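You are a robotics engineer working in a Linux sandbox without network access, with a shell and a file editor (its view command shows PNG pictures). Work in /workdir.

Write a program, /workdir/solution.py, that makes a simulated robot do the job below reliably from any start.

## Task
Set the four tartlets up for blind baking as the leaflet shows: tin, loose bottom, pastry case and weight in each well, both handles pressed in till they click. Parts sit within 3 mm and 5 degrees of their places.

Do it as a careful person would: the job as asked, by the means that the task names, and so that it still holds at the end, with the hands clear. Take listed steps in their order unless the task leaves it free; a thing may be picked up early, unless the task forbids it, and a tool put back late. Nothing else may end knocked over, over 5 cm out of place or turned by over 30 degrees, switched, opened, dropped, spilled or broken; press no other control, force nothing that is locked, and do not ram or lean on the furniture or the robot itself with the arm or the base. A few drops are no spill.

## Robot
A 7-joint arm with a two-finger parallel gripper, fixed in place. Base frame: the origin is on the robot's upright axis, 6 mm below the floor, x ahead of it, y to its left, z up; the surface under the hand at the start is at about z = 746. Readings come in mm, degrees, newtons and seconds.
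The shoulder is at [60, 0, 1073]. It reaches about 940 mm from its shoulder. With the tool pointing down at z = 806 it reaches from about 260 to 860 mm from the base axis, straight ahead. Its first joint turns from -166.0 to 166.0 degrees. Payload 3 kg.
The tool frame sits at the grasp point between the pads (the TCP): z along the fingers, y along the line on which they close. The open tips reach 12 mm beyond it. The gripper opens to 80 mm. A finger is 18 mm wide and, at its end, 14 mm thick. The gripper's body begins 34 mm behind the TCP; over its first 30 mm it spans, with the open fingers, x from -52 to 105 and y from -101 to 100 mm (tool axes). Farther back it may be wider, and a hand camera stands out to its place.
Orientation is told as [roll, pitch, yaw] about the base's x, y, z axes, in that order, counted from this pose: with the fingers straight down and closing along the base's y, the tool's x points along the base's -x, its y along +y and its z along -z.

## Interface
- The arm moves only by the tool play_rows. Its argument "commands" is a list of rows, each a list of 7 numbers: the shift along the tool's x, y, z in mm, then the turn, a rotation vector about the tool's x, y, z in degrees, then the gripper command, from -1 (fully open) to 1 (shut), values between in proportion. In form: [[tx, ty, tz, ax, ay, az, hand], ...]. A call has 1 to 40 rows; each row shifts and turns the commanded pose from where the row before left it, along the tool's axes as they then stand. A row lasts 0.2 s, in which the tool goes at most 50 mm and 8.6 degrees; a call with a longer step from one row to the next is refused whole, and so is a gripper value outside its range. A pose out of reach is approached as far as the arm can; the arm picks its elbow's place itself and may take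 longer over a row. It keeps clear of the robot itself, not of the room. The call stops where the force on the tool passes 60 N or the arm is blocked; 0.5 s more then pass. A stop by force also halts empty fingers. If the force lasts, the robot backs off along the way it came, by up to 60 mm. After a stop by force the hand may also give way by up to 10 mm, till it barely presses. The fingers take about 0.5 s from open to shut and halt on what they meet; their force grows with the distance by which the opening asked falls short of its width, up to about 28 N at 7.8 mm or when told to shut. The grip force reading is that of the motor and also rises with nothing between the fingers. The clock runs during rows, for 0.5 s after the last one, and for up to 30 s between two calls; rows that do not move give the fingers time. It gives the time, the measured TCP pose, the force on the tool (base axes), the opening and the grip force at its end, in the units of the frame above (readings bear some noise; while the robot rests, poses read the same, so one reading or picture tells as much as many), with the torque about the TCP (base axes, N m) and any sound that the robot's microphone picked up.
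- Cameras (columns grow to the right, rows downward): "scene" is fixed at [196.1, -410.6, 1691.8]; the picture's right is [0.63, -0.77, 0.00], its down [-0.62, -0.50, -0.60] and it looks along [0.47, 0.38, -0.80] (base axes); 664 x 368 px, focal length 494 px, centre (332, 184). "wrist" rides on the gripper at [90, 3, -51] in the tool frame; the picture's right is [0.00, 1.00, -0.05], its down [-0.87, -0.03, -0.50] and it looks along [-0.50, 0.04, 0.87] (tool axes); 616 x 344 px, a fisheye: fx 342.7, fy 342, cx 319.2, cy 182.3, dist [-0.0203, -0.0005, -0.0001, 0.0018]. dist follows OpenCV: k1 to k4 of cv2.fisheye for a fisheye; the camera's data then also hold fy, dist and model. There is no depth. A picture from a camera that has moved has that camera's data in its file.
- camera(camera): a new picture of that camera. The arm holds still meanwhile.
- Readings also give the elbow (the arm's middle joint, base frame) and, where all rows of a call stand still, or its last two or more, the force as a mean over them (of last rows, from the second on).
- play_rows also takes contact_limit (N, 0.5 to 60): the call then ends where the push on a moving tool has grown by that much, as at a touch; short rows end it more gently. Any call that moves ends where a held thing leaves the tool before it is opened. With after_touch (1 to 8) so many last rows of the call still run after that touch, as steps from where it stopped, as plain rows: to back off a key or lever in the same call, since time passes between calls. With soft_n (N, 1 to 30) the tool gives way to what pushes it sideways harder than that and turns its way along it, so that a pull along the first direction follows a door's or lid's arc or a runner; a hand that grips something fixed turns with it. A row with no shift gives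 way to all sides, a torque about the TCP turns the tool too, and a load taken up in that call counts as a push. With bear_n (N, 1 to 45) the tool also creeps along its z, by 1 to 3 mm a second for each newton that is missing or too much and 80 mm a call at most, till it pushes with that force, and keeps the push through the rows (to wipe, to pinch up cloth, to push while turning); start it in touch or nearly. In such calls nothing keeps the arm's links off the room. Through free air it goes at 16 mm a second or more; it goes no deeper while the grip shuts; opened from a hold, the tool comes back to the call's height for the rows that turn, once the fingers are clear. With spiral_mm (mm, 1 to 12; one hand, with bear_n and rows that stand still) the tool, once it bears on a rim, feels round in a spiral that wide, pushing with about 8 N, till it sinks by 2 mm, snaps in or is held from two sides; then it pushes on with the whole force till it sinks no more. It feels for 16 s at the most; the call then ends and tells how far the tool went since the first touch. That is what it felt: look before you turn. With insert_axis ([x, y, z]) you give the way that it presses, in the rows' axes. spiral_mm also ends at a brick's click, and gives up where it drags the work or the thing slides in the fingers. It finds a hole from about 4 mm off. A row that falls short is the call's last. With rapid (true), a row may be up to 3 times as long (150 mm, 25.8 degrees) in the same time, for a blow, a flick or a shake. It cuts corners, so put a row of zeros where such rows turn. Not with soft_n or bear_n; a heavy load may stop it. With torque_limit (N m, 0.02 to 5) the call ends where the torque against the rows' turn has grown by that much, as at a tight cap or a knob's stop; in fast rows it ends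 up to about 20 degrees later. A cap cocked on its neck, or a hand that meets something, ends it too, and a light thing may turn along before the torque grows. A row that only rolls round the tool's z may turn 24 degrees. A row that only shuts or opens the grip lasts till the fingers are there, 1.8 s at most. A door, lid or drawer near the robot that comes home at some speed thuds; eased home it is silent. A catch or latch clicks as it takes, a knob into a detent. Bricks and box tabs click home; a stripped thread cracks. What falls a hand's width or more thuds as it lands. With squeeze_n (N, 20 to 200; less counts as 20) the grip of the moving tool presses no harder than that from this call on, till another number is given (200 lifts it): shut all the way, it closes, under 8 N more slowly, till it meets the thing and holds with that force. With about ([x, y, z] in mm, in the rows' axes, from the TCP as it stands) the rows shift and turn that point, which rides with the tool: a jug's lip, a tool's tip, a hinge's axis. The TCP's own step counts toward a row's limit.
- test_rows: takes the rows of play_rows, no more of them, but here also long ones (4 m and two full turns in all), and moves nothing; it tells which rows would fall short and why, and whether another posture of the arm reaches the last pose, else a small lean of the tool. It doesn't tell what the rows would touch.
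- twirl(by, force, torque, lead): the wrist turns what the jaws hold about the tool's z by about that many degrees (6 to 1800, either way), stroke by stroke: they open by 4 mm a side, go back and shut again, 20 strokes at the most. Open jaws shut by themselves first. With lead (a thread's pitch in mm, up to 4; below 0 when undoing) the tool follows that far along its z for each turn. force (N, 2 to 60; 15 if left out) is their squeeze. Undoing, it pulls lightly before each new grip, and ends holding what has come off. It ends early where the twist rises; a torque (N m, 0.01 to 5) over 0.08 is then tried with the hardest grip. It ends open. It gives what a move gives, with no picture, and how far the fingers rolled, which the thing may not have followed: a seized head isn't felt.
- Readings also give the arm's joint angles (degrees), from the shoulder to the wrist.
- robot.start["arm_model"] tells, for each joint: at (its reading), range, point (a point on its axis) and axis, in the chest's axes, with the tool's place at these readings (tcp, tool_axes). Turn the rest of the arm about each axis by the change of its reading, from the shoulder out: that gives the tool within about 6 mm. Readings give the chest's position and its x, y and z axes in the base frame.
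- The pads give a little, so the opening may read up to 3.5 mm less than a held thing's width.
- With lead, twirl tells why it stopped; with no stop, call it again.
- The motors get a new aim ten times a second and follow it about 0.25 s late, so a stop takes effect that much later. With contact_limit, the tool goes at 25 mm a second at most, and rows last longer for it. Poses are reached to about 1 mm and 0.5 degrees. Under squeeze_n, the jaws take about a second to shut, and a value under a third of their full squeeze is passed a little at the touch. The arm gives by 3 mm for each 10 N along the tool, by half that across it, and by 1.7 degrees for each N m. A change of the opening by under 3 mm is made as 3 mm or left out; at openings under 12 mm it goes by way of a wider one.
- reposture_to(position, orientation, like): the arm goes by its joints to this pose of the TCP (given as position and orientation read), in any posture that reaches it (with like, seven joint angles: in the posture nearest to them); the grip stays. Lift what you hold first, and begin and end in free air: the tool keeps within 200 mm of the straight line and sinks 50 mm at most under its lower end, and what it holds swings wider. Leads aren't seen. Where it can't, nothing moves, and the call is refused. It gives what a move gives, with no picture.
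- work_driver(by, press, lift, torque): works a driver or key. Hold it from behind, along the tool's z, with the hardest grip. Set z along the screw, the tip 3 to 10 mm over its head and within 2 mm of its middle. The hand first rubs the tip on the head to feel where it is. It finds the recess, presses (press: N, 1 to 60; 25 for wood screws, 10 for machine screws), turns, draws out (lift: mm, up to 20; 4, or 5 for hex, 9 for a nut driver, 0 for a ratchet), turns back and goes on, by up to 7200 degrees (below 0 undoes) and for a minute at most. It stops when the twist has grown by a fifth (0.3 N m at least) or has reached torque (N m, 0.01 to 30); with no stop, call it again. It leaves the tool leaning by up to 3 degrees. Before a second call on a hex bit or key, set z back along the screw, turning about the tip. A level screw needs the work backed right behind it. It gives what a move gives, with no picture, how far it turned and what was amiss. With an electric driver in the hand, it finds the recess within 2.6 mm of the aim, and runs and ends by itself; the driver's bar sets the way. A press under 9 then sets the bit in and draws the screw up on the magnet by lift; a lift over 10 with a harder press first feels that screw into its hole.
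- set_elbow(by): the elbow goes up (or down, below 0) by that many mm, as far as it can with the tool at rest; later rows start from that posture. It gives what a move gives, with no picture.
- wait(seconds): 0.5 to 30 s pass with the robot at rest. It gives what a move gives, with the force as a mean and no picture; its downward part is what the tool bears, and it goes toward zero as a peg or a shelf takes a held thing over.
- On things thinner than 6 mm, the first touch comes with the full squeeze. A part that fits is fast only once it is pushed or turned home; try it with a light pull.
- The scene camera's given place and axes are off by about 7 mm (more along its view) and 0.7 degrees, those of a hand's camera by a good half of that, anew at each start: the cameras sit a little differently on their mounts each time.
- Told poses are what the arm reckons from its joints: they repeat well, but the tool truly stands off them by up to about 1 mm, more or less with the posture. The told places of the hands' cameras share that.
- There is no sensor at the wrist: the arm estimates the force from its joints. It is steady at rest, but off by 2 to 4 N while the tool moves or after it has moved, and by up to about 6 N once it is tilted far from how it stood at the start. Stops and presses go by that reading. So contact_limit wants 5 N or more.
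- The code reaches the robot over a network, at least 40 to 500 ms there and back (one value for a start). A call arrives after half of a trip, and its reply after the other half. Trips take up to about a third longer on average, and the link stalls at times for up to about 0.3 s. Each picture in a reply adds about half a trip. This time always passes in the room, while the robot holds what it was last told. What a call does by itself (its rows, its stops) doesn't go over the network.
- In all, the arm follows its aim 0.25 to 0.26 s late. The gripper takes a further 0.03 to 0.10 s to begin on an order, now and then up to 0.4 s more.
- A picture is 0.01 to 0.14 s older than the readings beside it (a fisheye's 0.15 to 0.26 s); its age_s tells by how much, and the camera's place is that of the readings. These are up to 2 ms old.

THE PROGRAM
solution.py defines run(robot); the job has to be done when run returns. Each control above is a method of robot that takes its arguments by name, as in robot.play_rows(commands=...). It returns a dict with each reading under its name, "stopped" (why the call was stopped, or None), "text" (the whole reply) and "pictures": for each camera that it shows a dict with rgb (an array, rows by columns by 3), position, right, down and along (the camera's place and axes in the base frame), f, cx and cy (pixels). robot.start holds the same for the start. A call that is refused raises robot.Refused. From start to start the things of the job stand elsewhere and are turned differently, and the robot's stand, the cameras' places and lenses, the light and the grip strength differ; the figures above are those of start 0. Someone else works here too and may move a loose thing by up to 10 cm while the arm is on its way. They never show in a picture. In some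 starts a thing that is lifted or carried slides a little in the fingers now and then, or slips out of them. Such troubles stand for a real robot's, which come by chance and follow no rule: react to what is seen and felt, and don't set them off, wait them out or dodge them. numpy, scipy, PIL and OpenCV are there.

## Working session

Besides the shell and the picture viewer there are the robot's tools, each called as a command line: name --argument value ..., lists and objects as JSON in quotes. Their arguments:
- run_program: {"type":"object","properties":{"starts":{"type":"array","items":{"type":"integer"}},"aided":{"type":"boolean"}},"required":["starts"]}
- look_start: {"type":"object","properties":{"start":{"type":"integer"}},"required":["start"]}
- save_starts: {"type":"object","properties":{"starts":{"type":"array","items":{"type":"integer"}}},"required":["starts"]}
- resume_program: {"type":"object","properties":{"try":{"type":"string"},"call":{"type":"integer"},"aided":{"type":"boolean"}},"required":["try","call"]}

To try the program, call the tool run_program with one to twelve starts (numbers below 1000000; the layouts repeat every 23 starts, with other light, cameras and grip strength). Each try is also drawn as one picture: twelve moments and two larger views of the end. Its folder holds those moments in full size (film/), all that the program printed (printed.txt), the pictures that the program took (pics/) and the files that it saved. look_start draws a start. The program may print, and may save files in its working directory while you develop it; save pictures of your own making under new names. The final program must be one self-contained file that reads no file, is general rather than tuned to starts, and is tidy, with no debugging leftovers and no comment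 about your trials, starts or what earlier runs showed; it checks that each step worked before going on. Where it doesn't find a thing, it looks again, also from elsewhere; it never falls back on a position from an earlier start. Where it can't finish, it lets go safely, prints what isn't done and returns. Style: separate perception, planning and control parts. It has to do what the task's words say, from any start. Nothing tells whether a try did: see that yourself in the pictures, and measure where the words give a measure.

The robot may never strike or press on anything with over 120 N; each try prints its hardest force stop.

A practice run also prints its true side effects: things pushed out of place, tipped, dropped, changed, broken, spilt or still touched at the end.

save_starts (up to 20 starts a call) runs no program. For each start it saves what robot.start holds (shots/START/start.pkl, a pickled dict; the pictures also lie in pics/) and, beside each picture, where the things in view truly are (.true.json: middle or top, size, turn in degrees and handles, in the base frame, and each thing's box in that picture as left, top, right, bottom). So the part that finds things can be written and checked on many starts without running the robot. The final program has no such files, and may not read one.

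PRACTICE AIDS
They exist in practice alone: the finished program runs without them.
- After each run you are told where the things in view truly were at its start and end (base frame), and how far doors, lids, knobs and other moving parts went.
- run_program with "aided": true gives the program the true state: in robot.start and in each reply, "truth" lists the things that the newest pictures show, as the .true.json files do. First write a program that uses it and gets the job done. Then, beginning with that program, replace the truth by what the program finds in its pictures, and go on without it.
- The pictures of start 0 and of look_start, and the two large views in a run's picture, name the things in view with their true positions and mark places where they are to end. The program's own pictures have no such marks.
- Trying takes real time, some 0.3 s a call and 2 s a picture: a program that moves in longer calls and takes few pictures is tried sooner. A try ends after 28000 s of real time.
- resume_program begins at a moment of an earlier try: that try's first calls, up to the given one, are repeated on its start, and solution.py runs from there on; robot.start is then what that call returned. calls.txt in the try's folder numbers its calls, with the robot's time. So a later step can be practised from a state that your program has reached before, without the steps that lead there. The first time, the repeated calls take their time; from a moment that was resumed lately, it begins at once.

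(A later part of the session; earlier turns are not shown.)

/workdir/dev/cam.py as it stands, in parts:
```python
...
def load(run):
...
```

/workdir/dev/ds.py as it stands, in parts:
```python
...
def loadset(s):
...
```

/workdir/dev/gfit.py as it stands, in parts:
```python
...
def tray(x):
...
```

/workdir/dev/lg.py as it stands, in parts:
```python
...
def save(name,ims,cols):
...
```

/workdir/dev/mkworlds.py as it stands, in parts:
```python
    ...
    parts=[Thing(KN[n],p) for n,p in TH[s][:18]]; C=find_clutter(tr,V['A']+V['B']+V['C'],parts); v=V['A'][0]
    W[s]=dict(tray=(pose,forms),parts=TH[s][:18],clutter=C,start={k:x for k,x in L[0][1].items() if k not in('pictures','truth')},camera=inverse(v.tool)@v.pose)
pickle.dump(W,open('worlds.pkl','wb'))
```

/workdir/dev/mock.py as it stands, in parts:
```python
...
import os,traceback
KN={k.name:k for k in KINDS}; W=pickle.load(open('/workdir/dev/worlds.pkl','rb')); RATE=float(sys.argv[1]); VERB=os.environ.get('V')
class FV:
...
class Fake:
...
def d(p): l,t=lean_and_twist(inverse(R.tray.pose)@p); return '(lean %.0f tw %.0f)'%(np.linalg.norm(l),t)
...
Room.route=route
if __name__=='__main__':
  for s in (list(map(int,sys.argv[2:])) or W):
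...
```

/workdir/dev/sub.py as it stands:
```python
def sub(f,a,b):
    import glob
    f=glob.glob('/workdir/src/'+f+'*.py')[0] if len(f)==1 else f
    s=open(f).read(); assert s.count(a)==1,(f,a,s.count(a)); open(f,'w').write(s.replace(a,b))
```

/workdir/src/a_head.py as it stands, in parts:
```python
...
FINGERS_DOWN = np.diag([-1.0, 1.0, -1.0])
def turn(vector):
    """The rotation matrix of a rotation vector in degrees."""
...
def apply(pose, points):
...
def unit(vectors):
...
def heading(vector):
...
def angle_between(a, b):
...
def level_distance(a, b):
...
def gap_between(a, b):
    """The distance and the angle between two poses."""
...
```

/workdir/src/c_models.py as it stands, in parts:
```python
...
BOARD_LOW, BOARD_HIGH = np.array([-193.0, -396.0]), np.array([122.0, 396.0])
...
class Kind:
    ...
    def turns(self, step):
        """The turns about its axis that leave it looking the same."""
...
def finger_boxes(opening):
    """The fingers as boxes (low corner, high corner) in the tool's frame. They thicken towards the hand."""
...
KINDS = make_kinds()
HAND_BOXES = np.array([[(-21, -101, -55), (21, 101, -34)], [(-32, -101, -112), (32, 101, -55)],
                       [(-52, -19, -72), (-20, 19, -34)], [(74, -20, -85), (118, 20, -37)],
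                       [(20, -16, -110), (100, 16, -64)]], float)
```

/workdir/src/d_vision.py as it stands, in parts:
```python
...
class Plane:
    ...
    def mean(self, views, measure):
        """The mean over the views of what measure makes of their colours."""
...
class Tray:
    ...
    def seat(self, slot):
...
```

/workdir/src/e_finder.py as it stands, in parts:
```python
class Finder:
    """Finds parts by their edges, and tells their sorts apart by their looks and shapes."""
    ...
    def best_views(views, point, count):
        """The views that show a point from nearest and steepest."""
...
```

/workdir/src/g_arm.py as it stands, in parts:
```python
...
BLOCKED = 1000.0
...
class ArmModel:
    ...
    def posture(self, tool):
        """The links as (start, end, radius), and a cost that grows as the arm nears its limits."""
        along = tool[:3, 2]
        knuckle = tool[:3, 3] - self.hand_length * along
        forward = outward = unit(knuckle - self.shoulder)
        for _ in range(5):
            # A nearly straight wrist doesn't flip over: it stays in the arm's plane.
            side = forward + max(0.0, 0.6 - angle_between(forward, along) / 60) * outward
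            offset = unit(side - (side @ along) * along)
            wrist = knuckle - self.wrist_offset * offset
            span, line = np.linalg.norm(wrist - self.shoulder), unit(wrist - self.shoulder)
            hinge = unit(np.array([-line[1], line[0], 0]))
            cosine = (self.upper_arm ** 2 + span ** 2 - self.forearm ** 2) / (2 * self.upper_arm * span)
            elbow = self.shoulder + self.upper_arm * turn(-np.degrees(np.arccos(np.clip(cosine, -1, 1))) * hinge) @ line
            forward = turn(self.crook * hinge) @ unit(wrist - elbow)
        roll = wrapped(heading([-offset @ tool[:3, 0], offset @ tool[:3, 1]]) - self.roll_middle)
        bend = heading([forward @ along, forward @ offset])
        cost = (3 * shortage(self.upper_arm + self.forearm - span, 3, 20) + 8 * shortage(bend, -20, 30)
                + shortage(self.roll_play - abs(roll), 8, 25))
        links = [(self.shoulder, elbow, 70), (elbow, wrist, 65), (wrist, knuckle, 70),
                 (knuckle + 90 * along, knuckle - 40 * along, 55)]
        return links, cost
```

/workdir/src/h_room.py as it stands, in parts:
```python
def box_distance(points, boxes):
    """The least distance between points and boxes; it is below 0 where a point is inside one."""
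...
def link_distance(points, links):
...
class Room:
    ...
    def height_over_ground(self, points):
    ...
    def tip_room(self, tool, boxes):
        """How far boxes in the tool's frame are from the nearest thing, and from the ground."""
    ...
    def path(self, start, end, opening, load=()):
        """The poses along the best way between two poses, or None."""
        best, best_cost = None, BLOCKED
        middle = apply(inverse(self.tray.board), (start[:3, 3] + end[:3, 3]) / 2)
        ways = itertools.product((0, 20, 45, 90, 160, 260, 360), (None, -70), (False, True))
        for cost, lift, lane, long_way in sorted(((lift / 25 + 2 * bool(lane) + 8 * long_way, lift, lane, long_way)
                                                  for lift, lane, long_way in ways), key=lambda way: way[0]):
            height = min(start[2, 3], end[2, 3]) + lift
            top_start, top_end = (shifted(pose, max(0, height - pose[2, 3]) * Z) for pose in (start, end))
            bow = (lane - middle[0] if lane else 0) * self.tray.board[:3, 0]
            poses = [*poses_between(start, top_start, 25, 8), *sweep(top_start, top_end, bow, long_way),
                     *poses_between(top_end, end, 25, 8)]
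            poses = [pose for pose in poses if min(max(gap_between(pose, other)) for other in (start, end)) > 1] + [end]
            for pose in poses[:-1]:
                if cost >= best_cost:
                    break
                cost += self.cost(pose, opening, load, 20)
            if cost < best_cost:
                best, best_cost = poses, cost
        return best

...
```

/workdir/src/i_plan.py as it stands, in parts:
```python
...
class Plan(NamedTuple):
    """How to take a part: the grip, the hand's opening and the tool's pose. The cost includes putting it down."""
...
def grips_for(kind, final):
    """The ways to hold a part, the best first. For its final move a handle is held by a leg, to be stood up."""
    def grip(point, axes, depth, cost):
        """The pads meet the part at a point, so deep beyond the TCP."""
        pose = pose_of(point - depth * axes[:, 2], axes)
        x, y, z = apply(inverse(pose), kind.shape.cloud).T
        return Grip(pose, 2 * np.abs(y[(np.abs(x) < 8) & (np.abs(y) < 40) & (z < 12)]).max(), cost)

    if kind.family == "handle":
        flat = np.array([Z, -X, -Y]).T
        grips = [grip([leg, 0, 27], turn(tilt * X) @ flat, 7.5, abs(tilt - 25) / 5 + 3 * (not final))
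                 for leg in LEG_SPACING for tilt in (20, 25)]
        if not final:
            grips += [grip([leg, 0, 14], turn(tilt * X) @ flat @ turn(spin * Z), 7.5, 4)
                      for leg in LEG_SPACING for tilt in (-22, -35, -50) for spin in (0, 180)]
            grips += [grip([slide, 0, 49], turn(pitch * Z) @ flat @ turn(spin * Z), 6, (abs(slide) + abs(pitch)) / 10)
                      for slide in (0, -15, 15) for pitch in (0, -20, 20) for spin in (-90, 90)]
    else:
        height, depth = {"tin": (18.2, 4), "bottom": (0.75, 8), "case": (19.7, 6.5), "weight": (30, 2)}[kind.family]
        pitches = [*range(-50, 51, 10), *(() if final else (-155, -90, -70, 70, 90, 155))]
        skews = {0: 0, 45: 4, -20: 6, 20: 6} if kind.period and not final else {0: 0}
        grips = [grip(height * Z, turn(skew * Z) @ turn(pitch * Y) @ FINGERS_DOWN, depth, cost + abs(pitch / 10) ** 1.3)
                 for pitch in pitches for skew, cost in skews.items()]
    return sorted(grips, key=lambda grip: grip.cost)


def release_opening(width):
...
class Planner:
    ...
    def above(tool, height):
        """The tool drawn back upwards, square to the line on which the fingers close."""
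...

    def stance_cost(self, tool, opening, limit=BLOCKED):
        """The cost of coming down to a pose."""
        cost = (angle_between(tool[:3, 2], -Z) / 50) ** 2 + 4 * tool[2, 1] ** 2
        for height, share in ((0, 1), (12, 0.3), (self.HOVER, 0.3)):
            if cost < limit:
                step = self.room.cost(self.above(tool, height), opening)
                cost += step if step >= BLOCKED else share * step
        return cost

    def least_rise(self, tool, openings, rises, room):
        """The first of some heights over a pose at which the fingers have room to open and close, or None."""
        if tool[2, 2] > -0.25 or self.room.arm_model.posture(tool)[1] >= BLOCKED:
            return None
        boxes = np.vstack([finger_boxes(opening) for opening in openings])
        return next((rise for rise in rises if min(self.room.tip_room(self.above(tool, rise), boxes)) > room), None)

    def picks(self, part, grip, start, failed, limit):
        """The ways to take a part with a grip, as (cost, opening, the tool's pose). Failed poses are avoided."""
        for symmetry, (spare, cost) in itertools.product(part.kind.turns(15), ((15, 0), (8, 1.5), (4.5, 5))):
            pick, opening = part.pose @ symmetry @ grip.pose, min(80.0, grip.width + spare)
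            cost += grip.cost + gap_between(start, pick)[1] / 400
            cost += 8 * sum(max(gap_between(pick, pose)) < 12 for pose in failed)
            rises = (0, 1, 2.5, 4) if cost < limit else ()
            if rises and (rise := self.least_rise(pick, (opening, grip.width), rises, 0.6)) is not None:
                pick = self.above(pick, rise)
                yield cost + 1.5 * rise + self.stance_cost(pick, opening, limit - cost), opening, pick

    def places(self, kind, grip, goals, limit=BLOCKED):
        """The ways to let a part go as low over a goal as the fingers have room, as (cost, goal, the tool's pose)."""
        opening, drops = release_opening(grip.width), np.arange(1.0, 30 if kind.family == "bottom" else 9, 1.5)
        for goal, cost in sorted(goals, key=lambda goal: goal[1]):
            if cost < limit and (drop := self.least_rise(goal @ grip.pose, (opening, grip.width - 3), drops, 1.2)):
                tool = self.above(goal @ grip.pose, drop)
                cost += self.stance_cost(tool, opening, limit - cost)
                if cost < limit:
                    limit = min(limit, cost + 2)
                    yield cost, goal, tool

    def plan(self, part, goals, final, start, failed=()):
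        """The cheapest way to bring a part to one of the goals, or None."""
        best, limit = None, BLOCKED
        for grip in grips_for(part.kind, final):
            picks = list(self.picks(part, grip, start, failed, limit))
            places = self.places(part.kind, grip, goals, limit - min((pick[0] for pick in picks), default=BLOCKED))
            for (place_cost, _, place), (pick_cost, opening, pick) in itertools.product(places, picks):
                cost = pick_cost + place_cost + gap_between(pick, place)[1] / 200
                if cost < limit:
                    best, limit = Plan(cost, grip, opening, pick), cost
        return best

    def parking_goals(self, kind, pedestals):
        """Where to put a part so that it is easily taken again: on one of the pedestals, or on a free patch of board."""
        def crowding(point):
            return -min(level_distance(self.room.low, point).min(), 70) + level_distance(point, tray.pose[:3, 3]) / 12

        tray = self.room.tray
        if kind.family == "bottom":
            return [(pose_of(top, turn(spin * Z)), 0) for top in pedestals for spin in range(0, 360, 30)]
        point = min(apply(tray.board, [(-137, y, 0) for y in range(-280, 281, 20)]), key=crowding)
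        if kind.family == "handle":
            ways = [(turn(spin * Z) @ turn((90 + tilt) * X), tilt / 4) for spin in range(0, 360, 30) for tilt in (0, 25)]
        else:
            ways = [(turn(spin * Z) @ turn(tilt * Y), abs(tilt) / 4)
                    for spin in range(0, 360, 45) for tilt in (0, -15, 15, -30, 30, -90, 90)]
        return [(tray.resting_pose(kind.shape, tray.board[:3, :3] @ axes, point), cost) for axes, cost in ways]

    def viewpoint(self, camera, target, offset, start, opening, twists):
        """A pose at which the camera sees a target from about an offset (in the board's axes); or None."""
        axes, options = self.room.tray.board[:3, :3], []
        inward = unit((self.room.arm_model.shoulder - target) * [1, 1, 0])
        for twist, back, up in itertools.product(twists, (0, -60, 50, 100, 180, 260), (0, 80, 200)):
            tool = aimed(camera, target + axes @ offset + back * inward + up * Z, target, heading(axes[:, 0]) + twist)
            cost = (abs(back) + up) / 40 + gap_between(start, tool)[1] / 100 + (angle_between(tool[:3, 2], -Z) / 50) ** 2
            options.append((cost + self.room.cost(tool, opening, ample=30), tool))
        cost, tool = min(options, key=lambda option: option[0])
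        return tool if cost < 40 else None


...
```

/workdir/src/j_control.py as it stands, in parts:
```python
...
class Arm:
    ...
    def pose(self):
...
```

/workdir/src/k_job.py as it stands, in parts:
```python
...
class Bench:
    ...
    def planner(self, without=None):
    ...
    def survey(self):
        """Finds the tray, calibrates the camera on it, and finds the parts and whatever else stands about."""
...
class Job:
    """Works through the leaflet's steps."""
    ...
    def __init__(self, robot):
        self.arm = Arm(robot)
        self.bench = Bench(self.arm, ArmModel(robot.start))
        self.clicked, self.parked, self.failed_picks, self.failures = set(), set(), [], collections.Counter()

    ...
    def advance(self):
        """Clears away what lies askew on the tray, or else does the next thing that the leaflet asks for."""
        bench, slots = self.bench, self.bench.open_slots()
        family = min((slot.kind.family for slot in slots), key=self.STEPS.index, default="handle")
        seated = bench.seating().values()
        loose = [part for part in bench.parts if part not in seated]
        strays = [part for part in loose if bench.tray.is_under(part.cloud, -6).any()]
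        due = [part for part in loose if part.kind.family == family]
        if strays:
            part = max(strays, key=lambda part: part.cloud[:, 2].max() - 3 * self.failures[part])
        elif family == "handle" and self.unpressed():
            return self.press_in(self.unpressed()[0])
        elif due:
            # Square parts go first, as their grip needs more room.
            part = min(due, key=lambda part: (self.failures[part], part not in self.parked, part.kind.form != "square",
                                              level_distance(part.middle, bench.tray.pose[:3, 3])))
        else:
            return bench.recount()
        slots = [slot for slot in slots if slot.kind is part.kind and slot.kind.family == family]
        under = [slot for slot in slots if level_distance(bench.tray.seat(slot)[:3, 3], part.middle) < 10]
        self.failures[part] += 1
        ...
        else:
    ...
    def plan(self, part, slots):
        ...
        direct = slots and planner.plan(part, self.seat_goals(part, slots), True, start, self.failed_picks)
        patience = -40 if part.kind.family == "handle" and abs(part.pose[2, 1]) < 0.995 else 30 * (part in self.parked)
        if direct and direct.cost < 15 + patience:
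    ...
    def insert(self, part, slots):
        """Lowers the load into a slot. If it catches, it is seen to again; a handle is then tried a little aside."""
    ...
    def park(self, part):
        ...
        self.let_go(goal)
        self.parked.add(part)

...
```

```bash
cd /workdir/dev && cat > /tmp/e.py <<'E'
import sys; sys.path.insert(0,'/workdir/dev')
from sub import sub
sub('g','''        forward = outward = unit(knuckle - self.shoulder)
        for _ in range(5):
            # A nearly straight wrist doesn't flip over: it stays in the arm's plane.
            side = forward + max(0.0, 0.6 - angle_between(forward, along) / 60) * outward
''','''        side = outward = unit(knuckle - self.shoulder)
        for _ in range(5):
''')
sub('g','''@ unit(wrist - elbow)
''','''@ unit(wrist - elbow)
            bend = 90 - angle_between(along, np.cross(hinge, forward))
            side = forward + max(0.0, 0.6 - bend / 50) * outward  # A wrist that straightens doesn't flip over.
''')
sub('g','''        bend = heading([forward @ along, forward @ offset])
''','')
sub('i','8 * sum(','8 * sum(')
sub('k','''-40 if part.kind.family == "handle" and abs(part.pose[2, 1]) < 0.995 else 30 * (part in self.parked)''','''-40 if part.kind.family == "handle" and abs(part.pose[2, 1]) < 0.995 else 20 * self.parked[part]''')
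sub('k','''self.clicked, self.parked, self.failed_picks, self.failures = set(), set(), [], collections.Counter()''','''self.clicked, self.failed_picks = set(), []
        self.parked, self.failures = collections.Counter(), collections.Counter()''')
sub('k','self.parked.add(part)','self.parked[part] += 1')
sub('k','part not in self.parked,','not self.parked[part],')
E
python3 /tmp/e.py; python3 t17.py
export OMP_NUM_THREADS=1 OPENBLAS_NUM_THREADS=1; (timeout 560 python3 mock.py 0 69 72 73 77 80 > /tmp/m1.txt 2>&1 &  timeout 560 python3 mock.py 0 81 85 87 89 91 > /tmp/m2.txt 2>&1; wait); cat /tmp/m1.txt /tmp/m2.txt | cut -c1-160 | uniq | head -90
```

```text
(np.float64(-79.89253082434044), np.float64(24.199011692376388), array([ 239.38,   11.57, 1345.84]), np.float64(0.10768468910459475)) real -106 26.7 [239.2, -96.9, 1327.9]
(np.float64(49.20391173560208), np.float64(28.034922398490913), array([ 251.47,   20.81, 1336.92]), np.float64(0.012356895935848657)) real 4 28
0 (np.float64(45.0), np.float64(17.71523808553114), array([ 276.53,    0.  , 1317.65]), np.float64(0.48292920094459074))
10 (np.float64(45.0), np.float64(1.9528019710731712), array([ 277.12,    0.  , 1317.14]), np.float64(2.517265015276278))
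20 (np.float64(45.0), np.float64(-14.346789406549163), array([ 286.54,    0.  , 1308.41]), np.float64(6.293240738140228))
25 (np.float64(45.0), np.float64(-22.618699475719083), array([ 294.33,    0.  , 1300.65]), np.float64(8020.949595805752))
30 (np.float64(45.0), np.float64(-30.897274896566046), array([ 303.77,    0.  , 1290.51]), np.float64(8087.178199172528))
40 (np.float64(45.0), np.float64(-47.16642522856918), array([ 325.53,    0.  , 1263.3 ]), np.float64(8217.331401828553))
== 69
   square bottom [-108.  176.    6.] PARK 4.2 (lean 0 tw 27) spare 15 1.7s
   handle [-137. -141.    2.] PARK 20.0 (lean 3 tw -33) spare 15 1.5s
   handle [-170.  163.    2.] PARK 21.2 (lean 0 tw -52) spare 15 1.2s
   handle [-137.   -0.    2.] direct 15.2 (lean 25 tw -30) spare 15 0.1s
Done.
   sim 491 calls 243 cpu 37
== 72
   square tin [128. 390.  -1.] PARK 21.3 (lean 28 tw -160) spare 15 0.4s
   square case [ 111. -391.    3.] PARK 12.7 (lean 31 tw 111) spare 15 0.7s
   handle [-178.  -71.    1.] PARK 15.2 (lean 0 tw 63) spare 15 1.6s
   handle [-213.  378.   -2.] PARK 22.0 (lean 10 tw -36) spare 15 1.4s
   handle [-137.   -0.    2.] direct 15.2 (lean 25 tw 60) spare 15 0.1s
Done.
   sim 522 calls 253 cpu 40
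== 73
   square tin [129. 408.  -3.] PARK 9.8 (lean 21 tw -168) spare 12 0.4s
   round tin [ 122. -314.    3.] direct 42.0 (lean 40 tw 150) spare 15 1.9s
   round weight [-213. -171.    5.] PARK 15.6 (lean 22 tw 154) spare 15 7.9s
   round weight [   3. -378.   11.] direct 15.0 (lean 20 tw 120) spare 15 3.7s
  NOPLAN handle [-232.  204.   -8.] 1.1s
Trying again: there is no room to take the handle.
   handle [-158. -300.   -0.] direct 20.4 (lean 27 tw 116) spare 15 1.5s
  NOPLAN handle [-232.  204.   -8.] 1.0s
Trying again: there is no room to take the handle.
  NOPLAN handle [-232.  204.   -8.] 1.0s
Trying again: there is no room to take the handle.
  NOPLAN handle [-232.  204.   -8.] 1.0s
Trying again: there is no room to take the handle.
  NOPLAN handle [-232.  204.   -8.] 1.0s
Trying again: there is no room to take the handle.
  NOPLAN handle [-232.  204.   -8.] 1.0s
Trying again: there is no room to take the handle.
  NOPLAN handle [-232.  204.   -8.] 1.1s
Trying again: there is no room to take the handle.
  NOPLAN handle [-232.  204.   -8.] 1.0s
Trying again: there is no room to take the handle.
  NOPLAN handle [-232.  204.   -8.] 1.0s
Trying again: there is no room to take the handle.
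  NOPLAN handle [-232.  204.   -8.] 1.1s
Trying again: there is no room to take the handle.
  NOPLAN handle [-232.  204.   -8.] 1.0s
Trying again: there is no room to take the handle.
  NOPLAN handle [-232.  204.   -8.] 1.1s
Trying again: there is no room to take the handle.
  NOPLAN handle [-232.  204.   -8.] 1.0s
Trying again: there is no room to take the handle.
  NOPLAN handle [-232.  204.   -8.] 1.1s
Trying again: there is no room to take the handle.
  NOPLAN handle [-232.  204.   -8.] 1.0s
Trying again: there is no room to take the handle.
Not done: handle not in place.
   sim 614 calls 263 cpu 76
== 77
   handle [-139. -141.    1.] direct 16.3 (lean 25 tw 16) spare 15 1.8s
   handle [-212.  406.   10.] PARK 31.2 (lean 40 tw -0) spare 15 1.2s
   handle [-137.   -0.    2.] direct 17.5 (lean 25 tw -60) spare 15 0.1s
Done.
   sim 444 calls 218 cpu 39
== 80
   handle [-171.  157.    3.] PARK 17.5 (lean 0 tw -62) spare 15 1.6s
   handle [-199. -263.    1.] PARK 20.5 (lean 0 tw -133) spare 15 1.3s
   handle [-137.    0.    2.] direct 14.2 (lean 25 tw 60) spare 15 0.1s
Done.
   sim 486 calls 236 cpu 41
== 81
  NOPLAN square case [ 134. -261.   -0.] 0.4s
Trying again: there is no room to take the square case.
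  NOPLAN square case [ 134. -261.   -0.] 0.4s
Trying again: there is no room to take the square case.
  NOPLAN square case [ 134. -261.   -0.] 0.4s
Trying again: there is no room to take the square case.
  NOPLAN square case [ 134. -261.   -0.] 0.4s
Trying again: there is no room to take the square case.
  NOPLAN square case [ 134. -261.   -0.] 0.4s
Trying again: there is no room to take the square case.
  NOPLAN square case [ 134. -261.   -0.] 0.4s
Trying again: there is no room to take the square case.
  NOPLAN square case [ 134. -261.   -0.] 0.4s
Trying again: there is no room to take the square case.
  NOPLAN square case [ 134. -261.   -0.] 0.4s
Trying again: there is no room to take the square case.
  NOPLAN square case [ 134. -261.   -0.] 0.4s
Trying again: there is no room to take the square case.
  NOPLAN square case [ 134. -261.   -0.] 0.4s
Trying again: there is no room to take the square case.
  NOPLAN square case [ 134. -261.   -0.] 0.4s
Trying again: there is no room to take the square case.
  NOPLAN square case [ 134. -261.   -0.] 0.4s
Trying again: there is no room to take the square case.
```

```bash
cd /workdir/dev && grep -v "Trying\|NOPLAN square case" /tmp/m2.txt | cut -c1-130 | awk '!s[substr($0,1,34)]++'; cat > why.py <<'E'
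def why(b,p,final=False,top=10):
    P=b.planner(p); rm=P.room; out=[]
    for g in grips_for(p.kind,final):
        for sy in p.kind.turns(15):
            t=p.pose@sy@g.pose
            if t[2,2]>-.25: continue
            links,ac=rm.arm_model.posture(t); o=min(80,g.width+8)
            tr=max((rm.tip_room(P.above(t,r),np.vstack([finger_boxes(o),finger_boxes(g.width)])) for r in (0,2.5,4)),key=min)
            low,high,cl=(apply(inverse(t),x) for x in (rm.low,rm.high,rm.clutter)); B=np.vstack([finger_boxes(o),HAND_BOXES])
            hr=min(box_distance(low,HAND_BOXES),rm.height_over_ground(apply(t,rm.HAND_POINTS))); lf=min(box_distance(high,B),link_distance(rm.high,links)); cr=min(box_distance(cl,B),link_distance(rm.clutter,links))
            span=rm.arm_model.upper_arm+rm.arm_model.forearm-np.linalg.norm(links[1][1]-links[0][0])
            bad=(ac>=1000)*20+max(0,.6-min(tr))*3+max(0,2-hr)+max(0,3-lf)+max(0,30-cr)/10+g.cost/10
            out.append((bad,'%s g%.0f w%.0f arm %.0f span %.0f tip %.1f/%.1f hand %.0f leaf %.0f clut %.0f'%(d(t),g.cost,g.width,ac,span,*tr,hr,lf,cr)))
    print(p.kind.name,apply(inverse(b.tray.board),p.middle).round(),'axes',(inverse(b.tray.board)@p.pose)[:3,:3].T.round(2).tolist())
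    for x in sorted(out)[:top]: print('   ',x[1])
E
cat > t18.py <<'E'
import sys; A=sys.argv[1:]; sys.argv=['x','0']
exec(open('mock.py').read().split("if __name__")[0]); exec(open('why.py').read())
for s,x,y in zip(*[iter(map(int,A))]*3):
    R=Fake(W[s],0); j=Job(R); j.bench.survey(); b=j.bench
    p=min(b.parts,key=lambda p:level_distance(apply(inverse(R.tray.pose),p.middle),[x,y,0]))
    b.parts=[q for q in b.parts if Job.STEPS.index(q.kind.family)>Job.STEPS.index(p.kind.family) or q is p]
    why(b,p)
E
python3 t18.py 73 -232 204 81 134 -261 73 122 -314; python3 - <<'E'
from ds import *
from lg import save
ims=[]
for s,x,y in ((73,-232,204),(81,134,-261)):
    V,mount,truth,L=loadset(s); pose=pickle.load(open('trays.pkl','rb'))[s][0]; p=apply(pose,[x,y,0])
    v=Finder.best_views(V['A']+V['B']+V['C'],p,2)
    ims+=[w.rgb for w in v]
save('hard',ims,2)
E
```

```text
== 81
Not done: round weight not in place; round weight not in place; square case not in place; square weight not in place; square weigh
   sim 459 calls 167 cpu 37
== 85
   square bottom [-17. 349.   7.] direct 15.6 (lean 20 tw 105) spare 15 2.1s
   round bottom [-103.  171.    6.] direct 5.0 (lean 10 tw 180) spare 15 9.0s
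   round bottom [-112.  258.    6.] direct 6.3 (lean 10 tw 30) spare 15 6.1s
   round case [ 94. 362.   4.] direct 222.4 (lean 50 tw -165) spare 15 1.6s
   handle [-192.  260.    1.] PARK 40.3 (lean 10 tw 21) spare 8 1.3s
   handle [-137.   -0.    1.] direct 20.4 (lean 25 tw 30) spare 15 0.1s
   handle [ -88. -400.    1.] PARK 88.9 (lean 0 tw -24) spare 15 1.3s
Done.
   sim 495 calls 235 cpu 50
== 87
   sim 445 calls 167 cpu 43
== 89
   round weight [-226. -232.   -1.] direct 28.9 (lean 40 tw 59) spare 15 6.0s
   handle [-177.  207.    2.] PARK 26.7 (lean 0 tw -141) spare 15 1.4s
   handle [-137.   -0.    2.] direct 19.5 (lean 25 tw 30) spare 15 0.1s
   handle [-139. -405.   -3.] PARK 38.7 (lean 4 tw 83) spare 15 1.2s
   sim 471 calls 231 cpu 43
== 91
   handle [-215.  183.   -4.] PARK 22.4 (lean 10 tw 33) spare 15 1.5s
   handle [ -95. -398.    1.] PARK 24.1 (lean 5 tw 83) spare 15 1.3s
   handle [-137.    0.    2.] direct 17.3 (lean 25 tw 60) spare 15 0.1s
   sim 487 calls 235 cpu 38
handle [-232.  204.   -8.] axes [[0.08, 1.0, 0.02], [0.03, -0.02, 1.0], [1.0, -0.08, -0.03]]
    (lean 22 tw 175) g4 w6 arm 0 span 290 tip 1000.0/7.4 hand -3 leaf 217 clut 57
    (lean 22 tw 175) g4 w6 arm 0 span 306 tip 1000.0/6.1 hand -9 leaf 220 clut 22
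    (lean 2 tw -95) g2 w14 arm 1 span 345 tip 1000.0/-4.6 hand 23 leaf 234 clut 69
    (lean 2 tw 85) g2 w14 arm 1 span 345 tip 1000.0/-4.6 hand 23 leaf 234 clut 36
    (lean 2 tw -95) g0 w14 arm 1 span 349 tip 1000.0/-4.9 hand 22 leaf 235 clut 59
    (lean 2 tw 85) g0 w14 arm 1 span 349 tip 1000.0/-4.9 hand 22 leaf 235 clut 32
    (lean 27 tw 176) g3 w6 arm 0 span 271 tip 1000.0/6.9 hand -14 leaf 211 clut 60
    (lean 2 tw -95) g2 w14 arm 1 span 353 tip 1000.0/-5.1 hand 22 leaf 236 clut 49
    (lean 2 tw 85) g2 w14 arm 1 span 353 tip 1000.0/-5.1 hand 22 leaf 236 clut 31
    (lean 27 tw 176) g3 w6 arm 0 span 286 tip 1000.0/5.6 hand -15 leaf 214 clut 28
square case [ 134. -261.   -0.] axes [[0.66, 0.7, -0.28], [-0.64, 0.72, 0.27], [0.39, 0.01, 0.92]]
    (lean 47 tw 180) g17 w61 arm 3 span 18 tip 1000.0/20.0 hand 4 leaf -1 clut 115
    (lean 50 tw 161) g19 w58 arm 4 span 23 tip 1000.0/12.1 hand -1 leaf -4 clut 86
    (lean 31 tw 159) g14 w58 arm 1 span 8 tip 1000.0/13.3 hand 21 leaf -8 clut 119
    (lean 17 tw -137) g1 w52 arm 4414 span -135 tip 1000.0/12.3 hand 36 leaf 9 clut 136
    (lean 17 tw 43) g1 w52 arm 3413 span -135 tip 1000.0/12.3 hand 36 leaf 9 clut 136
    (lean 16 tw -138) g2 w52 arm 3372 span -121 tip 1000.0/13.0 hand 38 leaf 6 clut 123
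    (lean 16 tw 42) g2 w52 arm 3371 span -121 tip 1000.0/13.0 hand 38 leaf 12 clut 123
    (lean 20 tw -140) g4 w52 arm 3332 span -107 tip 1000.0/11.6 hand 33 leaf 4 clut 109
    (lean 20 tw 40) g4 w52 arm 3331 span -107 tip 1000.0/11.6 hand 25 leaf 18 clut 109
    (lean 27 tw -141) g6 w52 arm 3296 span -95 tip 1000.0/10.4 hand 26 leaf 4 clut 94
round tin [ 122. -314.    3.] axes [[1.0, 0.0, -0.0], [-0.0, 1.0, 0.0], [0.0, -0.0, 1.0]]
    (lean 40 tw 150) g6 w58 arm 1 span 19 tip 1000.0/10.5 hand 12 leaf 6 clut 15
    (lean 30 tw 150) g4 w58 arm 2 span 7 tip 1000.0/11.0 hand 22 leaf 6 clut 11
    (lean 50 tw -180) g8 w58 arm 2 span 14 tip 1000.0/10.4 hand 3 leaf 50 clut 9
    (lean 50 tw 150) g8 w58 arm 4 span 22 tip 1000.0/10.4 hand 3 leaf 6 clut 7
    (lean 30 tw 135) g4 w58 arm 3 span 4 tip 1000.0/11.0 hand 21 leaf 1 clut 10
    (lean 40 tw 135) g6 w58 arm 1 span 16 tip 1000.0/10.5 hand 14 leaf -3 clut 13
    (lean 30 tw -30) g4 w58 arm 2 span 7 tip 1000.0/11.0 hand -5 leaf 6 clut 11
    (lean 50 tw 135) g8 w58 arm 3 span 19 tip 1000.0/10.4 hand 3 leaf -4 clut 5
    (lean 30 tw -15) g4 w58 arm 3 span 4 tip 1000.0/11.0 hand -5 leaf 17 clut 5
    (lean 30 tw -45) g4 w58 arm 3 span 4 tip 1000.0/11.0 hand -5 leaf 1 clut 10
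```

View /workdir/v/hard.png

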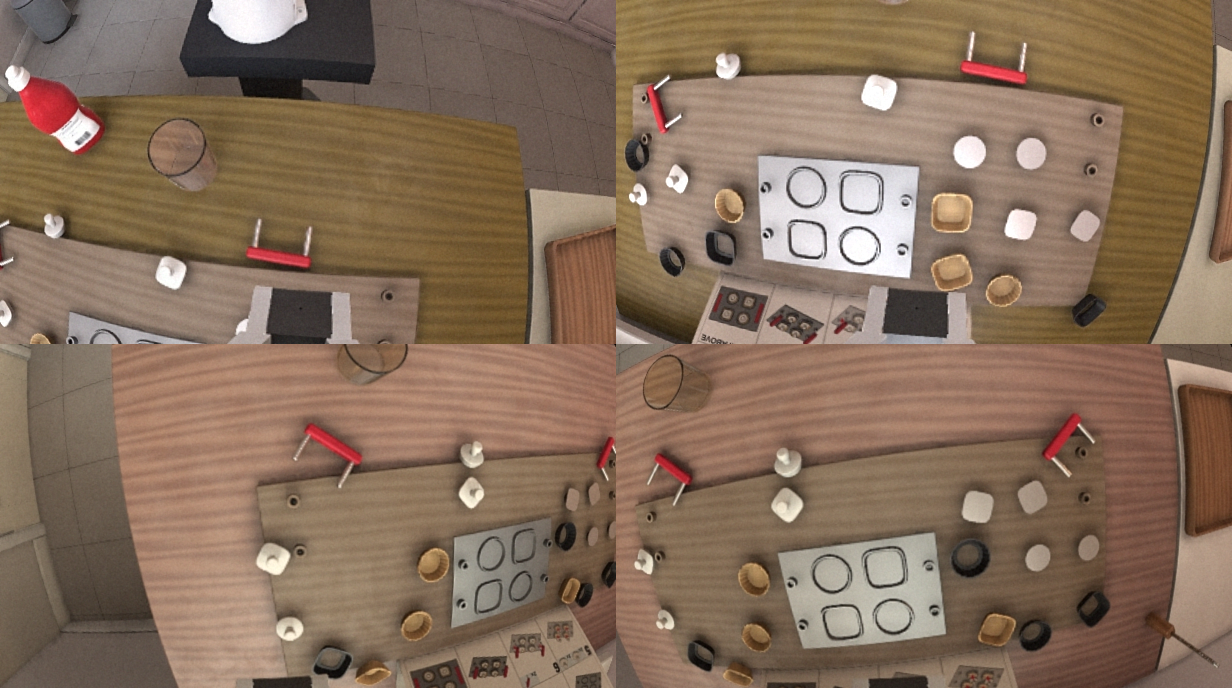

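```bash
cd /workdir/dev && cat > /tmp/e.py <<'E'
import sys; sys.path.insert(0,'/workdir/dev')
from sub import sub
sub('i','''            grips += [grip([leg, 0, 14], turn(tilt * X) @ flat @ turn(spin * Z), 7.5, 4)
                      for leg in LEG_SPACING for tilt in (-22, -35, -50) for spin in (0, 180)]
''','''            grips += [grip([leg, 0, 25], turn(tilt * X) @ flat @ turn(spin * Z), 7.5, 4)
                      for leg in LEG_SPACING for tilt in (0, 20, 35, -20, -35, -50) for spin in (0, 180)]
''')
sub('i','for slide in (0, -15, 15) for pitch in (0, -20, 20)','for slide in (0, -15, 15) for pitch in (0, -20, 20, -40, 40)')
sub('i','''        pitches = [*range(-50, 51, 10), *(() if final else (-155, -90, -70, 70, 90, 155))]
        skews = {0: 0, 45: 4, -20: 6, 20: 6} if kind.period and not final else {0: 0}
        grips = [grip(height * Z, turn(skew * Z) @ turn(pitch * Y) @ FINGERS_DOWN, depth, cost + abs(pitch / 10) ** 1.3)
                 for pitch in pitches for skew, cost in skews.items()]
''','''        pitches = range(-50, 51, 10) if final else [*range(-90, 91, 10), -155, -130, 130, 155]
        skews, rolls = {0: 0}, (0,) if final else (0, -10, 10)
        if kind.period and kind.family == "weight":
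            skews = dict.fromkeys(range(0, 90, 15), 0)
        elif kind.period and not final:
            skews = {0: 0, 45: 4, -10: 3, 10: 3, -22: 7, 22: 7, -35: 6, 35: 6}
        grips = [grip(height * Z, turn(skew * Z) @ turn(roll * X) @ turn(pitch * Y) @ FINGERS_DOWN, depth,
                      cost + abs(pitch / 10) ** 1.3 + abs(roll) / 2)
                 for pitch in pitches for roll in rolls for skew, cost in skews.items()]
''')
sub('i','''            ways = [(turn(spin * Z) @ turn(tilt * Y), abs(tilt) / 4)
                    for spin in range(0, 360, 45) for tilt in (0, -15, 15, -30, 30, -90, 90)]
''','''            spins = [turn(spin * Z) for spin in range(0, 360, 45)]
            tilts = [0 * X] + [tilt * spin @ X for spin in spins for tilt in (15, 30, 45, 90)]
            ways = [(spin @ turn(tilt), np.linalg.norm(tilt) / 4) for spin in spins for tilt in tilts]
''')
sub('i','''        if tool[2, 2] > -0.25 or self.room.arm_model.posture(tool)[1] >= BLOCKED:
            return None
        boxes''','''        boxes''')
s=open('/workdir/src/i_plan.py').read()
a,b=s.index('    def stance_cost'),s.index('    def least_rise')
s=s[:a]+'''    def posture_cost(self, tool):
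        """How awkward a pose is for the arm, whatever stands round it."""
        lean = angle_between(tool[:3, 2], -Z)
        return BLOCKED if lean > 75 else (lean / 50) ** 2 + 4 * tool[2, 1] ** 2 + self.room.arm_model.posture(tool)[1] / 2

    def stance_cost(self, tool, opening, limit=BLOCKED):
        """The cost of coming down to a pose."""
        cost = 0.0
        for height, share in ((0, 1), (12, 0.3), (self.HOVER, 0.3)):
            if cost < limit:
                step = self.room.cost(self.above(tool, height), opening)
                cost += step if step >= BLOCKED else share * step
        return cost

'''+s[b:]
a,b=s.index('    def picks'),s.index('    def parking_goals')
s=s[:a]+'''    def picks(self, part, grip, start, failed, limit):
        """The ways to take a part with a grip, as (cost, opening, the tool's pose). Failed poses are avoided."""
        for lowest in (part.pose @ symmetry @ grip.pose for symmetry in part.kind.turns(15)):
            base = grip.cost + gap_between(start, lowest)[1] / 400 + self.posture_cost(lowest)
            base += 8 * sum(max(gap_between(lowest, pose)) < 12 for pose in failed)
            for spare, cost in ((15, base), (8, base + 1.5), (4.5, base + 5)):
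                opening = min(80.0, grip.width + spare)
                rise = self.least_rise(lowest, (opening, grip.width), (0, 1, 2.5, 4), 0.6) if cost < limit else None
                if rise is not None:
                    tool = self.above(lowest, rise)
                    cost += 1.5 * rise + self.stance_cost(tool, opening, limit - cost)
                    if cost < limit:
                        limit = min(limit, cost + 1)
                        yield cost, opening, tool

    def places(self, kind, grip, goals, limit=BLOCKED):
        """The ways to let a part go as low over a goal as the fingers have room, as (cost, goal, the tool's pose)."""
        opening, drops = release_opening(grip.width), np.arange(1.0, 30 if kind.family == "bottom" else 9, 1.5)
        for goal, cost in sorted(goals, key=lambda goal: goal[1]):
            lowest = goal @ grip.pose
            cost += self.posture_cost(lowest) if cost < limit else 0
            if cost < limit and (drop := self.least_rise(lowest, (opening, grip.width - 3), drops, 1.2)):
                tool = self.above(lowest, drop)
                cost += self.stance_cost(tool, opening, limit - cost)
                if cost < limit:
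                    limit = min(limit, cost + 1)
                    yield cost, goal, tool

    def plan(self, part, goals, final, start, failed=()):
        """The cheapest way to bring a part to one of the goals, or None. A later grip has to be clearly better."""
        best, limit, least_goal = None, BLOCKED, min((cost for _, cost in goals), default=BLOCKED)
        for grip in grips_for(part.kind, final):
            if grip.cost + least_goal + 2 > limit:
                break
            picks = list(self.picks(part, grip, start, failed, limit - least_goal - 2))
            places = self.places(part.kind, grip, goals, limit - min((pick[0] for pick in picks), default=BLOCKED))
            for (place_cost, _, place), (pick_cost, opening, pick) in itertools.product(places, picks):
                cost = pick_cost + place_cost + gap_between(pick, place)[1] / 200
                if cost < limit:
                    best, limit = Plan(cost, grip, opening, pick), cost
        return best

'''+s[b:]
s=s.replace(" + (angle_between(tool[:3, 2], -Z) / 50) ** 2\n            options"," + self.posture_cost(tool)\n            options")
open('/workdir/src/i_plan.py','w').write(s)
E
python3 /tmp/e.py; python3 t18.py 81 134 -261 85 94 362 85 -88 -400 | awk 'NR%11<6 && NR%11>0'
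export OMP_NUM_THREADS=1 OPENBLAS_NUM_THREADS=1; (timeout 560 python3 mock.py 0 69 72 73 77 80 > /tmp/m1.txt 2>&1 &  timeout 560 python3 mock.py 0 81 85 87 89 91 > /tmp/m2.txt 2>&1; wait); cat /tmp/m1.txt /tmp/m2.txt | cut -c1-130 | awk '/Done/||!s[substr($0,1,34)]++'
```

```text
square case [ 134. -261.   -0.] axes [[0.66, 0.7, -0.28], [-0.64, 0.72, 0.27], [0.39, 0.01, 0.92]]
    (lean 47 tw -173) g19 w61 arm 2 span 9 tip 1000.0/17.3 hand 3 leaf 1 clut 97
    (lean 47 tw -165) g24 w60 arm 2 span 13 tip 1000.0/9.9 hand 2 leaf 0 clut 105
    (lean 37 tw -165) g21 w60 arm 3 span 8 tip 1000.0/4.0 hand 14 leaf -0 clut 106
    (lean 47 tw -172) g22 w61 arm 3 span 20 tip 1000.0/11.8 hand 2 leaf -0 clut 118
round case [ 94. 362.   4.] axes [[1.0, 0.0, 0.0], [-0.0, 1.0, 0.0], [-0.0, -0.0, 1.0]]
    (lean 40 tw -150) g6 w52 arm 2 span 9 tip 1000.0/14.0 hand 18 leaf 55 clut -36
    (lean 50 tw -165) g8 w52 arm 3 span 9 tip 1000.0/13.5 hand 6 leaf 72 clut -35
    (lean 50 tw -120) g8 w52 arm 4 span 8 tip 1000.0/13.5 hand 6 leaf 30 clut -36
    (lean 40 tw -165) g6 w52 arm 3 span 5 tip 1000.0/14.0 hand 18 leaf 69 clut -40
handle [ -88. -400.    1.] axes [[-0.91, 0.41, -0.0], [-0.0, 0.0, 1.0], [0.41, 0.91, 0.0]]
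    (lean 0 tw -24) g0 w14 arm 0 span 214 tip 10.5/5.7 hand 36 leaf 175 clut 327
    (lean 0 tw 156) g0 w14 arm 0 span 214 tip 10.5/5.7 hand 36 leaf 175 clut 327
    (lean 0 tw -24) g2 w14 arm 0 span 199 tip 1000.0/5.7 hand 38 leaf 168 clut 326
    (lean 0 tw 156) g2 w14 arm 0 span 199 tip 1000.0/5.7 hand 36 leaf 168 clut 326
== 69
   square bottom [-108.  176.    6.] PARK 4.1 (lean 0 tw 62) spare 15 1.3s
   handle [-137. -141.    2.] PARK 22.4 (lean 3 tw -33) spare 15 1.3s
   handle [-137.   -0.    2.] direct 14.6 (lean 25 tw -30) spare 15 0.2s
   handle [-170.  163.    2.] PARK 23.1 (lean 0 tw -52) spare 15 1.0s
Done.
   sim 486 calls 241 cpu 27
== 72
   square tin [128. 390.  -1.] PARK 19.1 (lean 29 tw -151) spare 15 1.0s
   square case [ 111. -391.    3.] PARK 11.3 (lean 31 tw 101) spare 15 0.6s
   handle [-178.  -71.    1.] PARK 17.0 (lean 0 tw 63) spare 15 1.2s
   handle [-213.  378.   -2.] PARK 23.5 (lean 10 tw -36) spare 15 1.1s
Done.
   sim 524 calls 253 cpu 28
== 73
   square tin [129. 408.  -3.] PARK 9.9 (lean 21 tw -168) spare 12 0.6s
   round tin [ 122. -314.    3.] direct 42.9 (lean 40 tw 150) spare 15 2.9s
   round weight [-213. -171.    5.] PARK 15.7 (lean 22 tw 154) spare 15 8.8s
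   round weight [   3. -378.   11.] direct 15.5 (lean 20 tw -60) spare 15 2.2s
   handle [-232.  204.   -8.] PARK 37.5 (lean 2 tw 175) spare 15 1.2s
   handle [-137.    0.    2.] direct 28.4 (lean 25 tw 30) spare 15 0.1s
   handle [-158. -300.   -0.] PARK 45.2 (lean 2 tw 115) spare 15 1.1s
Done.
   sim 557 calls 257 cpu 42
== 77
   handle [-139. -141.    1.] direct 18.4 (lean 25 tw 16) spare 15 1.2s
   handle [-212.  406.   10.] PARK 33.6 (lean 40 tw -0) spare 15 1.1s
Done.
   sim 447 calls 218 cpu 24
== 80
   handle [-171.  157.    3.] PARK 20.0 (lean 0 tw -62) spare 15 1.1s
   handle [-199. -263.    1.] PARK 23.4 (lean 0 tw -133) spare 15 0.9s
Done.
   sim 484 calls 236 cpu 24
== 81
  NOPLAN square case [ 134. -261.   -0.] 2.2s
Trying again: there is no room to take the square case.
Not done: round weight not in place; round weight not in place; square case not in place; square weight not in place; square weigh
   sim 452 calls 167 cpu 58
== 85
   square bottom [-17. 349.   7.] direct 15.6 (lean 20 tw 105) spare 15 1.6s
   round case [ 94. 362.   4.] direct 224.1 (lean 50 tw -165) spare 15 2.3s
   handle [-192.  260.    1.] PARK 44.8 (lean 10 tw 21) spare 8 1.6s
   handle [-137.   -0.    1.] direct 24.3 (lean 25 tw 30) spare 15 0.1s
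   handle [ -88. -400.    1.] PARK 92.2 (lean 0 tw -24) spare 15 0.9s
Done.
   sim 497 calls 235 cpu 35
== 87
   square case [ 138. -249.   -3.] PARK 29.5 (lean 43 tw -155) spare 15 2.9s
   handle [-196. -322.   -1.] PARK 24.8 (lean 24 tw -74) spare 15 1.6s
   handle [-185.  407.   -3.] PARK 64.6 (lean 16 tw 85) spare 15 1.4s
Done.
   sim 499 calls 243 cpu 29
== 89
   round weight [-226. -232.   -1.] direct 28.9 (lean 40 tw 59) spare 15 8.4s
   handle [-177.  207.    2.] PARK 30.9 (lean 0 tw -141) spare 15 1.2s
   handle [-139. -405.   -3.] PARK 36.8 (lean 18 tw 83) spare 15 1.1s
Done.
   sim 473 calls 231 cpu 32
== 91
   handle [-215.  183.   -4.] PARK 24.9 (lean 10 tw 33) spare 15 1.1s
   handle [ -95. -398.    1.] PARK 26.5 (lean 7 tw 82) spare 15 0.9s
Done.
   sim 476 calls 234 cpu 22
```

```bash
cd /workdir/dev && cat > t19.py <<'E'
from lg import *
W=pickle.load(open('worlds.pkl','rb')); ims=[]
def cmap(pose,C,parts):
    im=np.full((344,616,3),255,np.uint8); f=lambda p:(int(308-p[1]*.45),int(125-p[0]*.45))
    cv2.rectangle(im,f(BOARD_LOW),f(BOARD_HIGH),(0,0,0)); L=apply(inverse(pose),C)
    for p in L[np.argsort(L[:,2])]: cv2.circle(im,f(p),3,(int(np.clip(p[2],0,255)),0,int(np.clip(255-p[2],0,255))),-1)
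    for p in parts: cv2.circle(im,f(apply(inverse(pose),p[1][:3,3])),10,(0,150,0))
    lab,n=ndimage.label(im[...,1]==0)
    for k in range(1,n+1):
        m=[p for p in L if 0<=f(p)[1]<344 and lab[f(p)[1],f(p)[0]]==k]
        if len(m): m=np.array(m); cv2.putText(im,'%d'%m[:,2].max(),f(m.mean(0)+[30,-30,0]),0,.5,(0,1,0))
    return im
if __name__=='__main__':
  for s in map(int,sys.argv[1:]):
    V,mount,truth,L=loadset(s); w=W[s]
    ims+=[cv2.resize(np.asarray(L[0][1]['pictures']['scene']['rgb']),(616,344)),cmap(w['tray'][0],w['clutter'],w['parts'])]
  save('clut',ims,2)
E
python3 t19.py 85 73 87
```

```text
(no output)
```

View /workdir/v/clut.png

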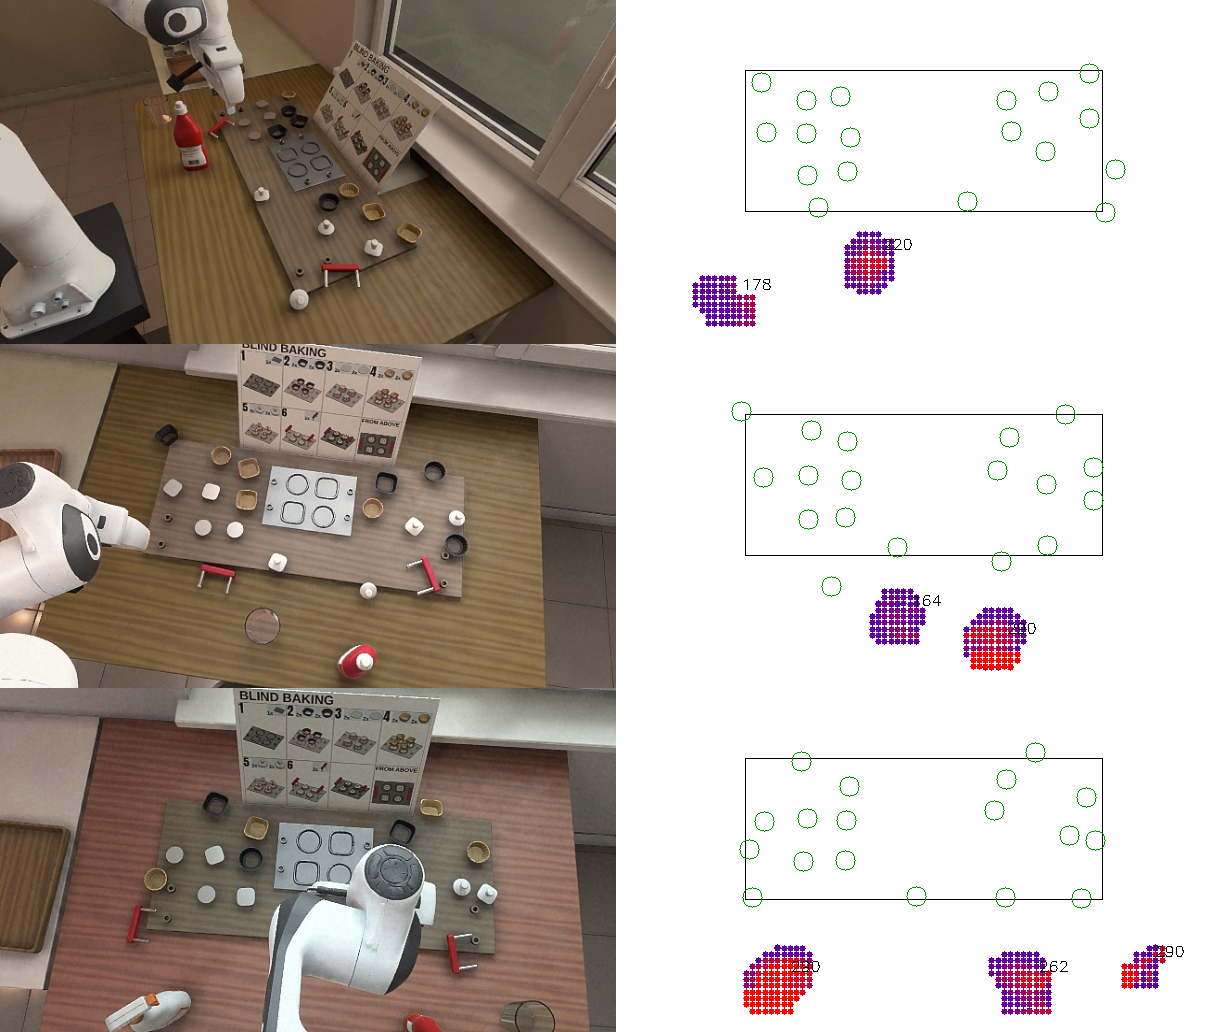

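```bash
cd /workdir/dev && cat > /tmp/e.py <<'E'
import sys; sys.path.insert(0,'/workdir/dev')
from sub import sub
sub('g','''        links = [(self.shoulder, elbow, 70), (elbow, wrist, 65), (wrist, knuckle, 70),
                 (knuckle + 90 * along, knuckle - 40 * along, 55)]''','''        across = np.cross(along, offset)
        links = [(self.shoulder, elbow, 60), (elbow - 50 * hinge, elbow + 50 * hinge, 60),
                 (wrist - self.forearm * forward, wrist, 60), (wrist - 70 * across, wrist + 70 * across, 55),
                 (wrist, knuckle, 55), (knuckle + 90 * along, knuckle - 40 * along, 55)]''')
sub('h','best, best_cost = None, BLOCKED','best, best_cost = None, np.inf')
sub('h','''                cost += self.cost(pose, opening, load, 20)
''','''                step = self.cost(pose, opening, load, 20)
                cost += step if step < BLOCKED else np.inf
''')
E
python3 /tmp/e.py; cat > t20.py <<'E'
import sys; sys.argv=['x','0']
exec(open('mock.py').read().split("if __name__")[0])
for s in W:
    R=Fake(W[s],0); j=Job(R); j.bench.survey(); b=j.bench; b.parts=[]; P=b.planner(); k=KINDS[-1]; o=[]
    for sl in b.tray.slots[-2:]:
        r=[]
        for g in grips_for(k,True)[:2]:
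            for sy in k.turns(15):
                t=b.tray.seat(sl)@sy@g.pose
                if abs(apply(inverse(b.tray.pose),t[:3,3])[1])<100: continue
                l,c=b.arm_model.posture(t); r.append('%.0f/%.0f/%.0f'%(min(c,99),link_distance(b.clutter,l),min(link_distance(P.room.high,l),box_distance(apply(inverse(t),P.room.high),HAND_BOXES))))
        o.append(r)
    print(s,b.tray.pose[:2,3].round(),round(heading(b.tray.pose[:3,0])),o)
E
python3 t20.py;python3 t18.py 85 94 362 73 122 -314| awk 'NR%11<4 && NR%11>0'
```

```text
69 [708.  35.] -9 [['99/37/10', '0/98/71'], ['0/109/71', '0/144/10']]
72 [693. 131.] 12 [['0/108/10', '0/169/71'], ['0/91/71', '0/48/10']]
73 [ 699. -125.] -1 [['0/184/10', '0/184/71'], ['0/14/71', '99/-30/10']]
77 [ 678. -128.] -8 [['0/119/10', '0/113/71'], ['0/189/71', '0/226/10']]
80 [666. -95.] -12 [['0/195/10', '0/170/71'], ['0/128/71', '0/179/10']]
81 [715. -58.] 5 [['0/359/10', '0/372/71'], ['0/106/71', '99/81/10']]
85 [696.  78.] -8 [['99/17/10', '0/54/71'], ['0/303/71', '0/270/10']]
87 [689.  -3.] 4 [['0/81/10', '0/113/71'], ['0/127/71', '0/72/10']]
89 [675. -49.] -13 [['0/154/10', '0/122/71'], ['0/102/71', '0/152/10']]
91 [697. -30.] -8 [['0/283/10', '0/295/71'], ['0/140/71', '0/201/10']]
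round case [ 94. 362.   4.] axes [[1.0, 0.0, 0.0], [-0.0, 1.0, 0.0], [-0.0, -0.0, 1.0]]
    (lean 40 tw -150) g6 w52 arm 2 span 389 tip 1000.0/14.0 hand 18 leaf 55 clut 16
    (lean 50 tw -165) g8 w52 arm 3 span 389 tip 1000.0/13.5 hand 6 leaf 72 clut 18
round tin [ 122. -314.    3.] axes [[1.0, 0.0, -0.0], [-0.0, 1.0, 0.0], [0.0, -0.0, 1.0]]
    (lean 40 tw 150) g6 w58 arm 1 span 389 tip 1000.0/10.5 hand 12 leaf 6 clut -20
    (lean 30 tw 150) g4 w58 arm 2 span 389 tip 1000.0/11.0 hand 22 leaf 6 clut -23
```

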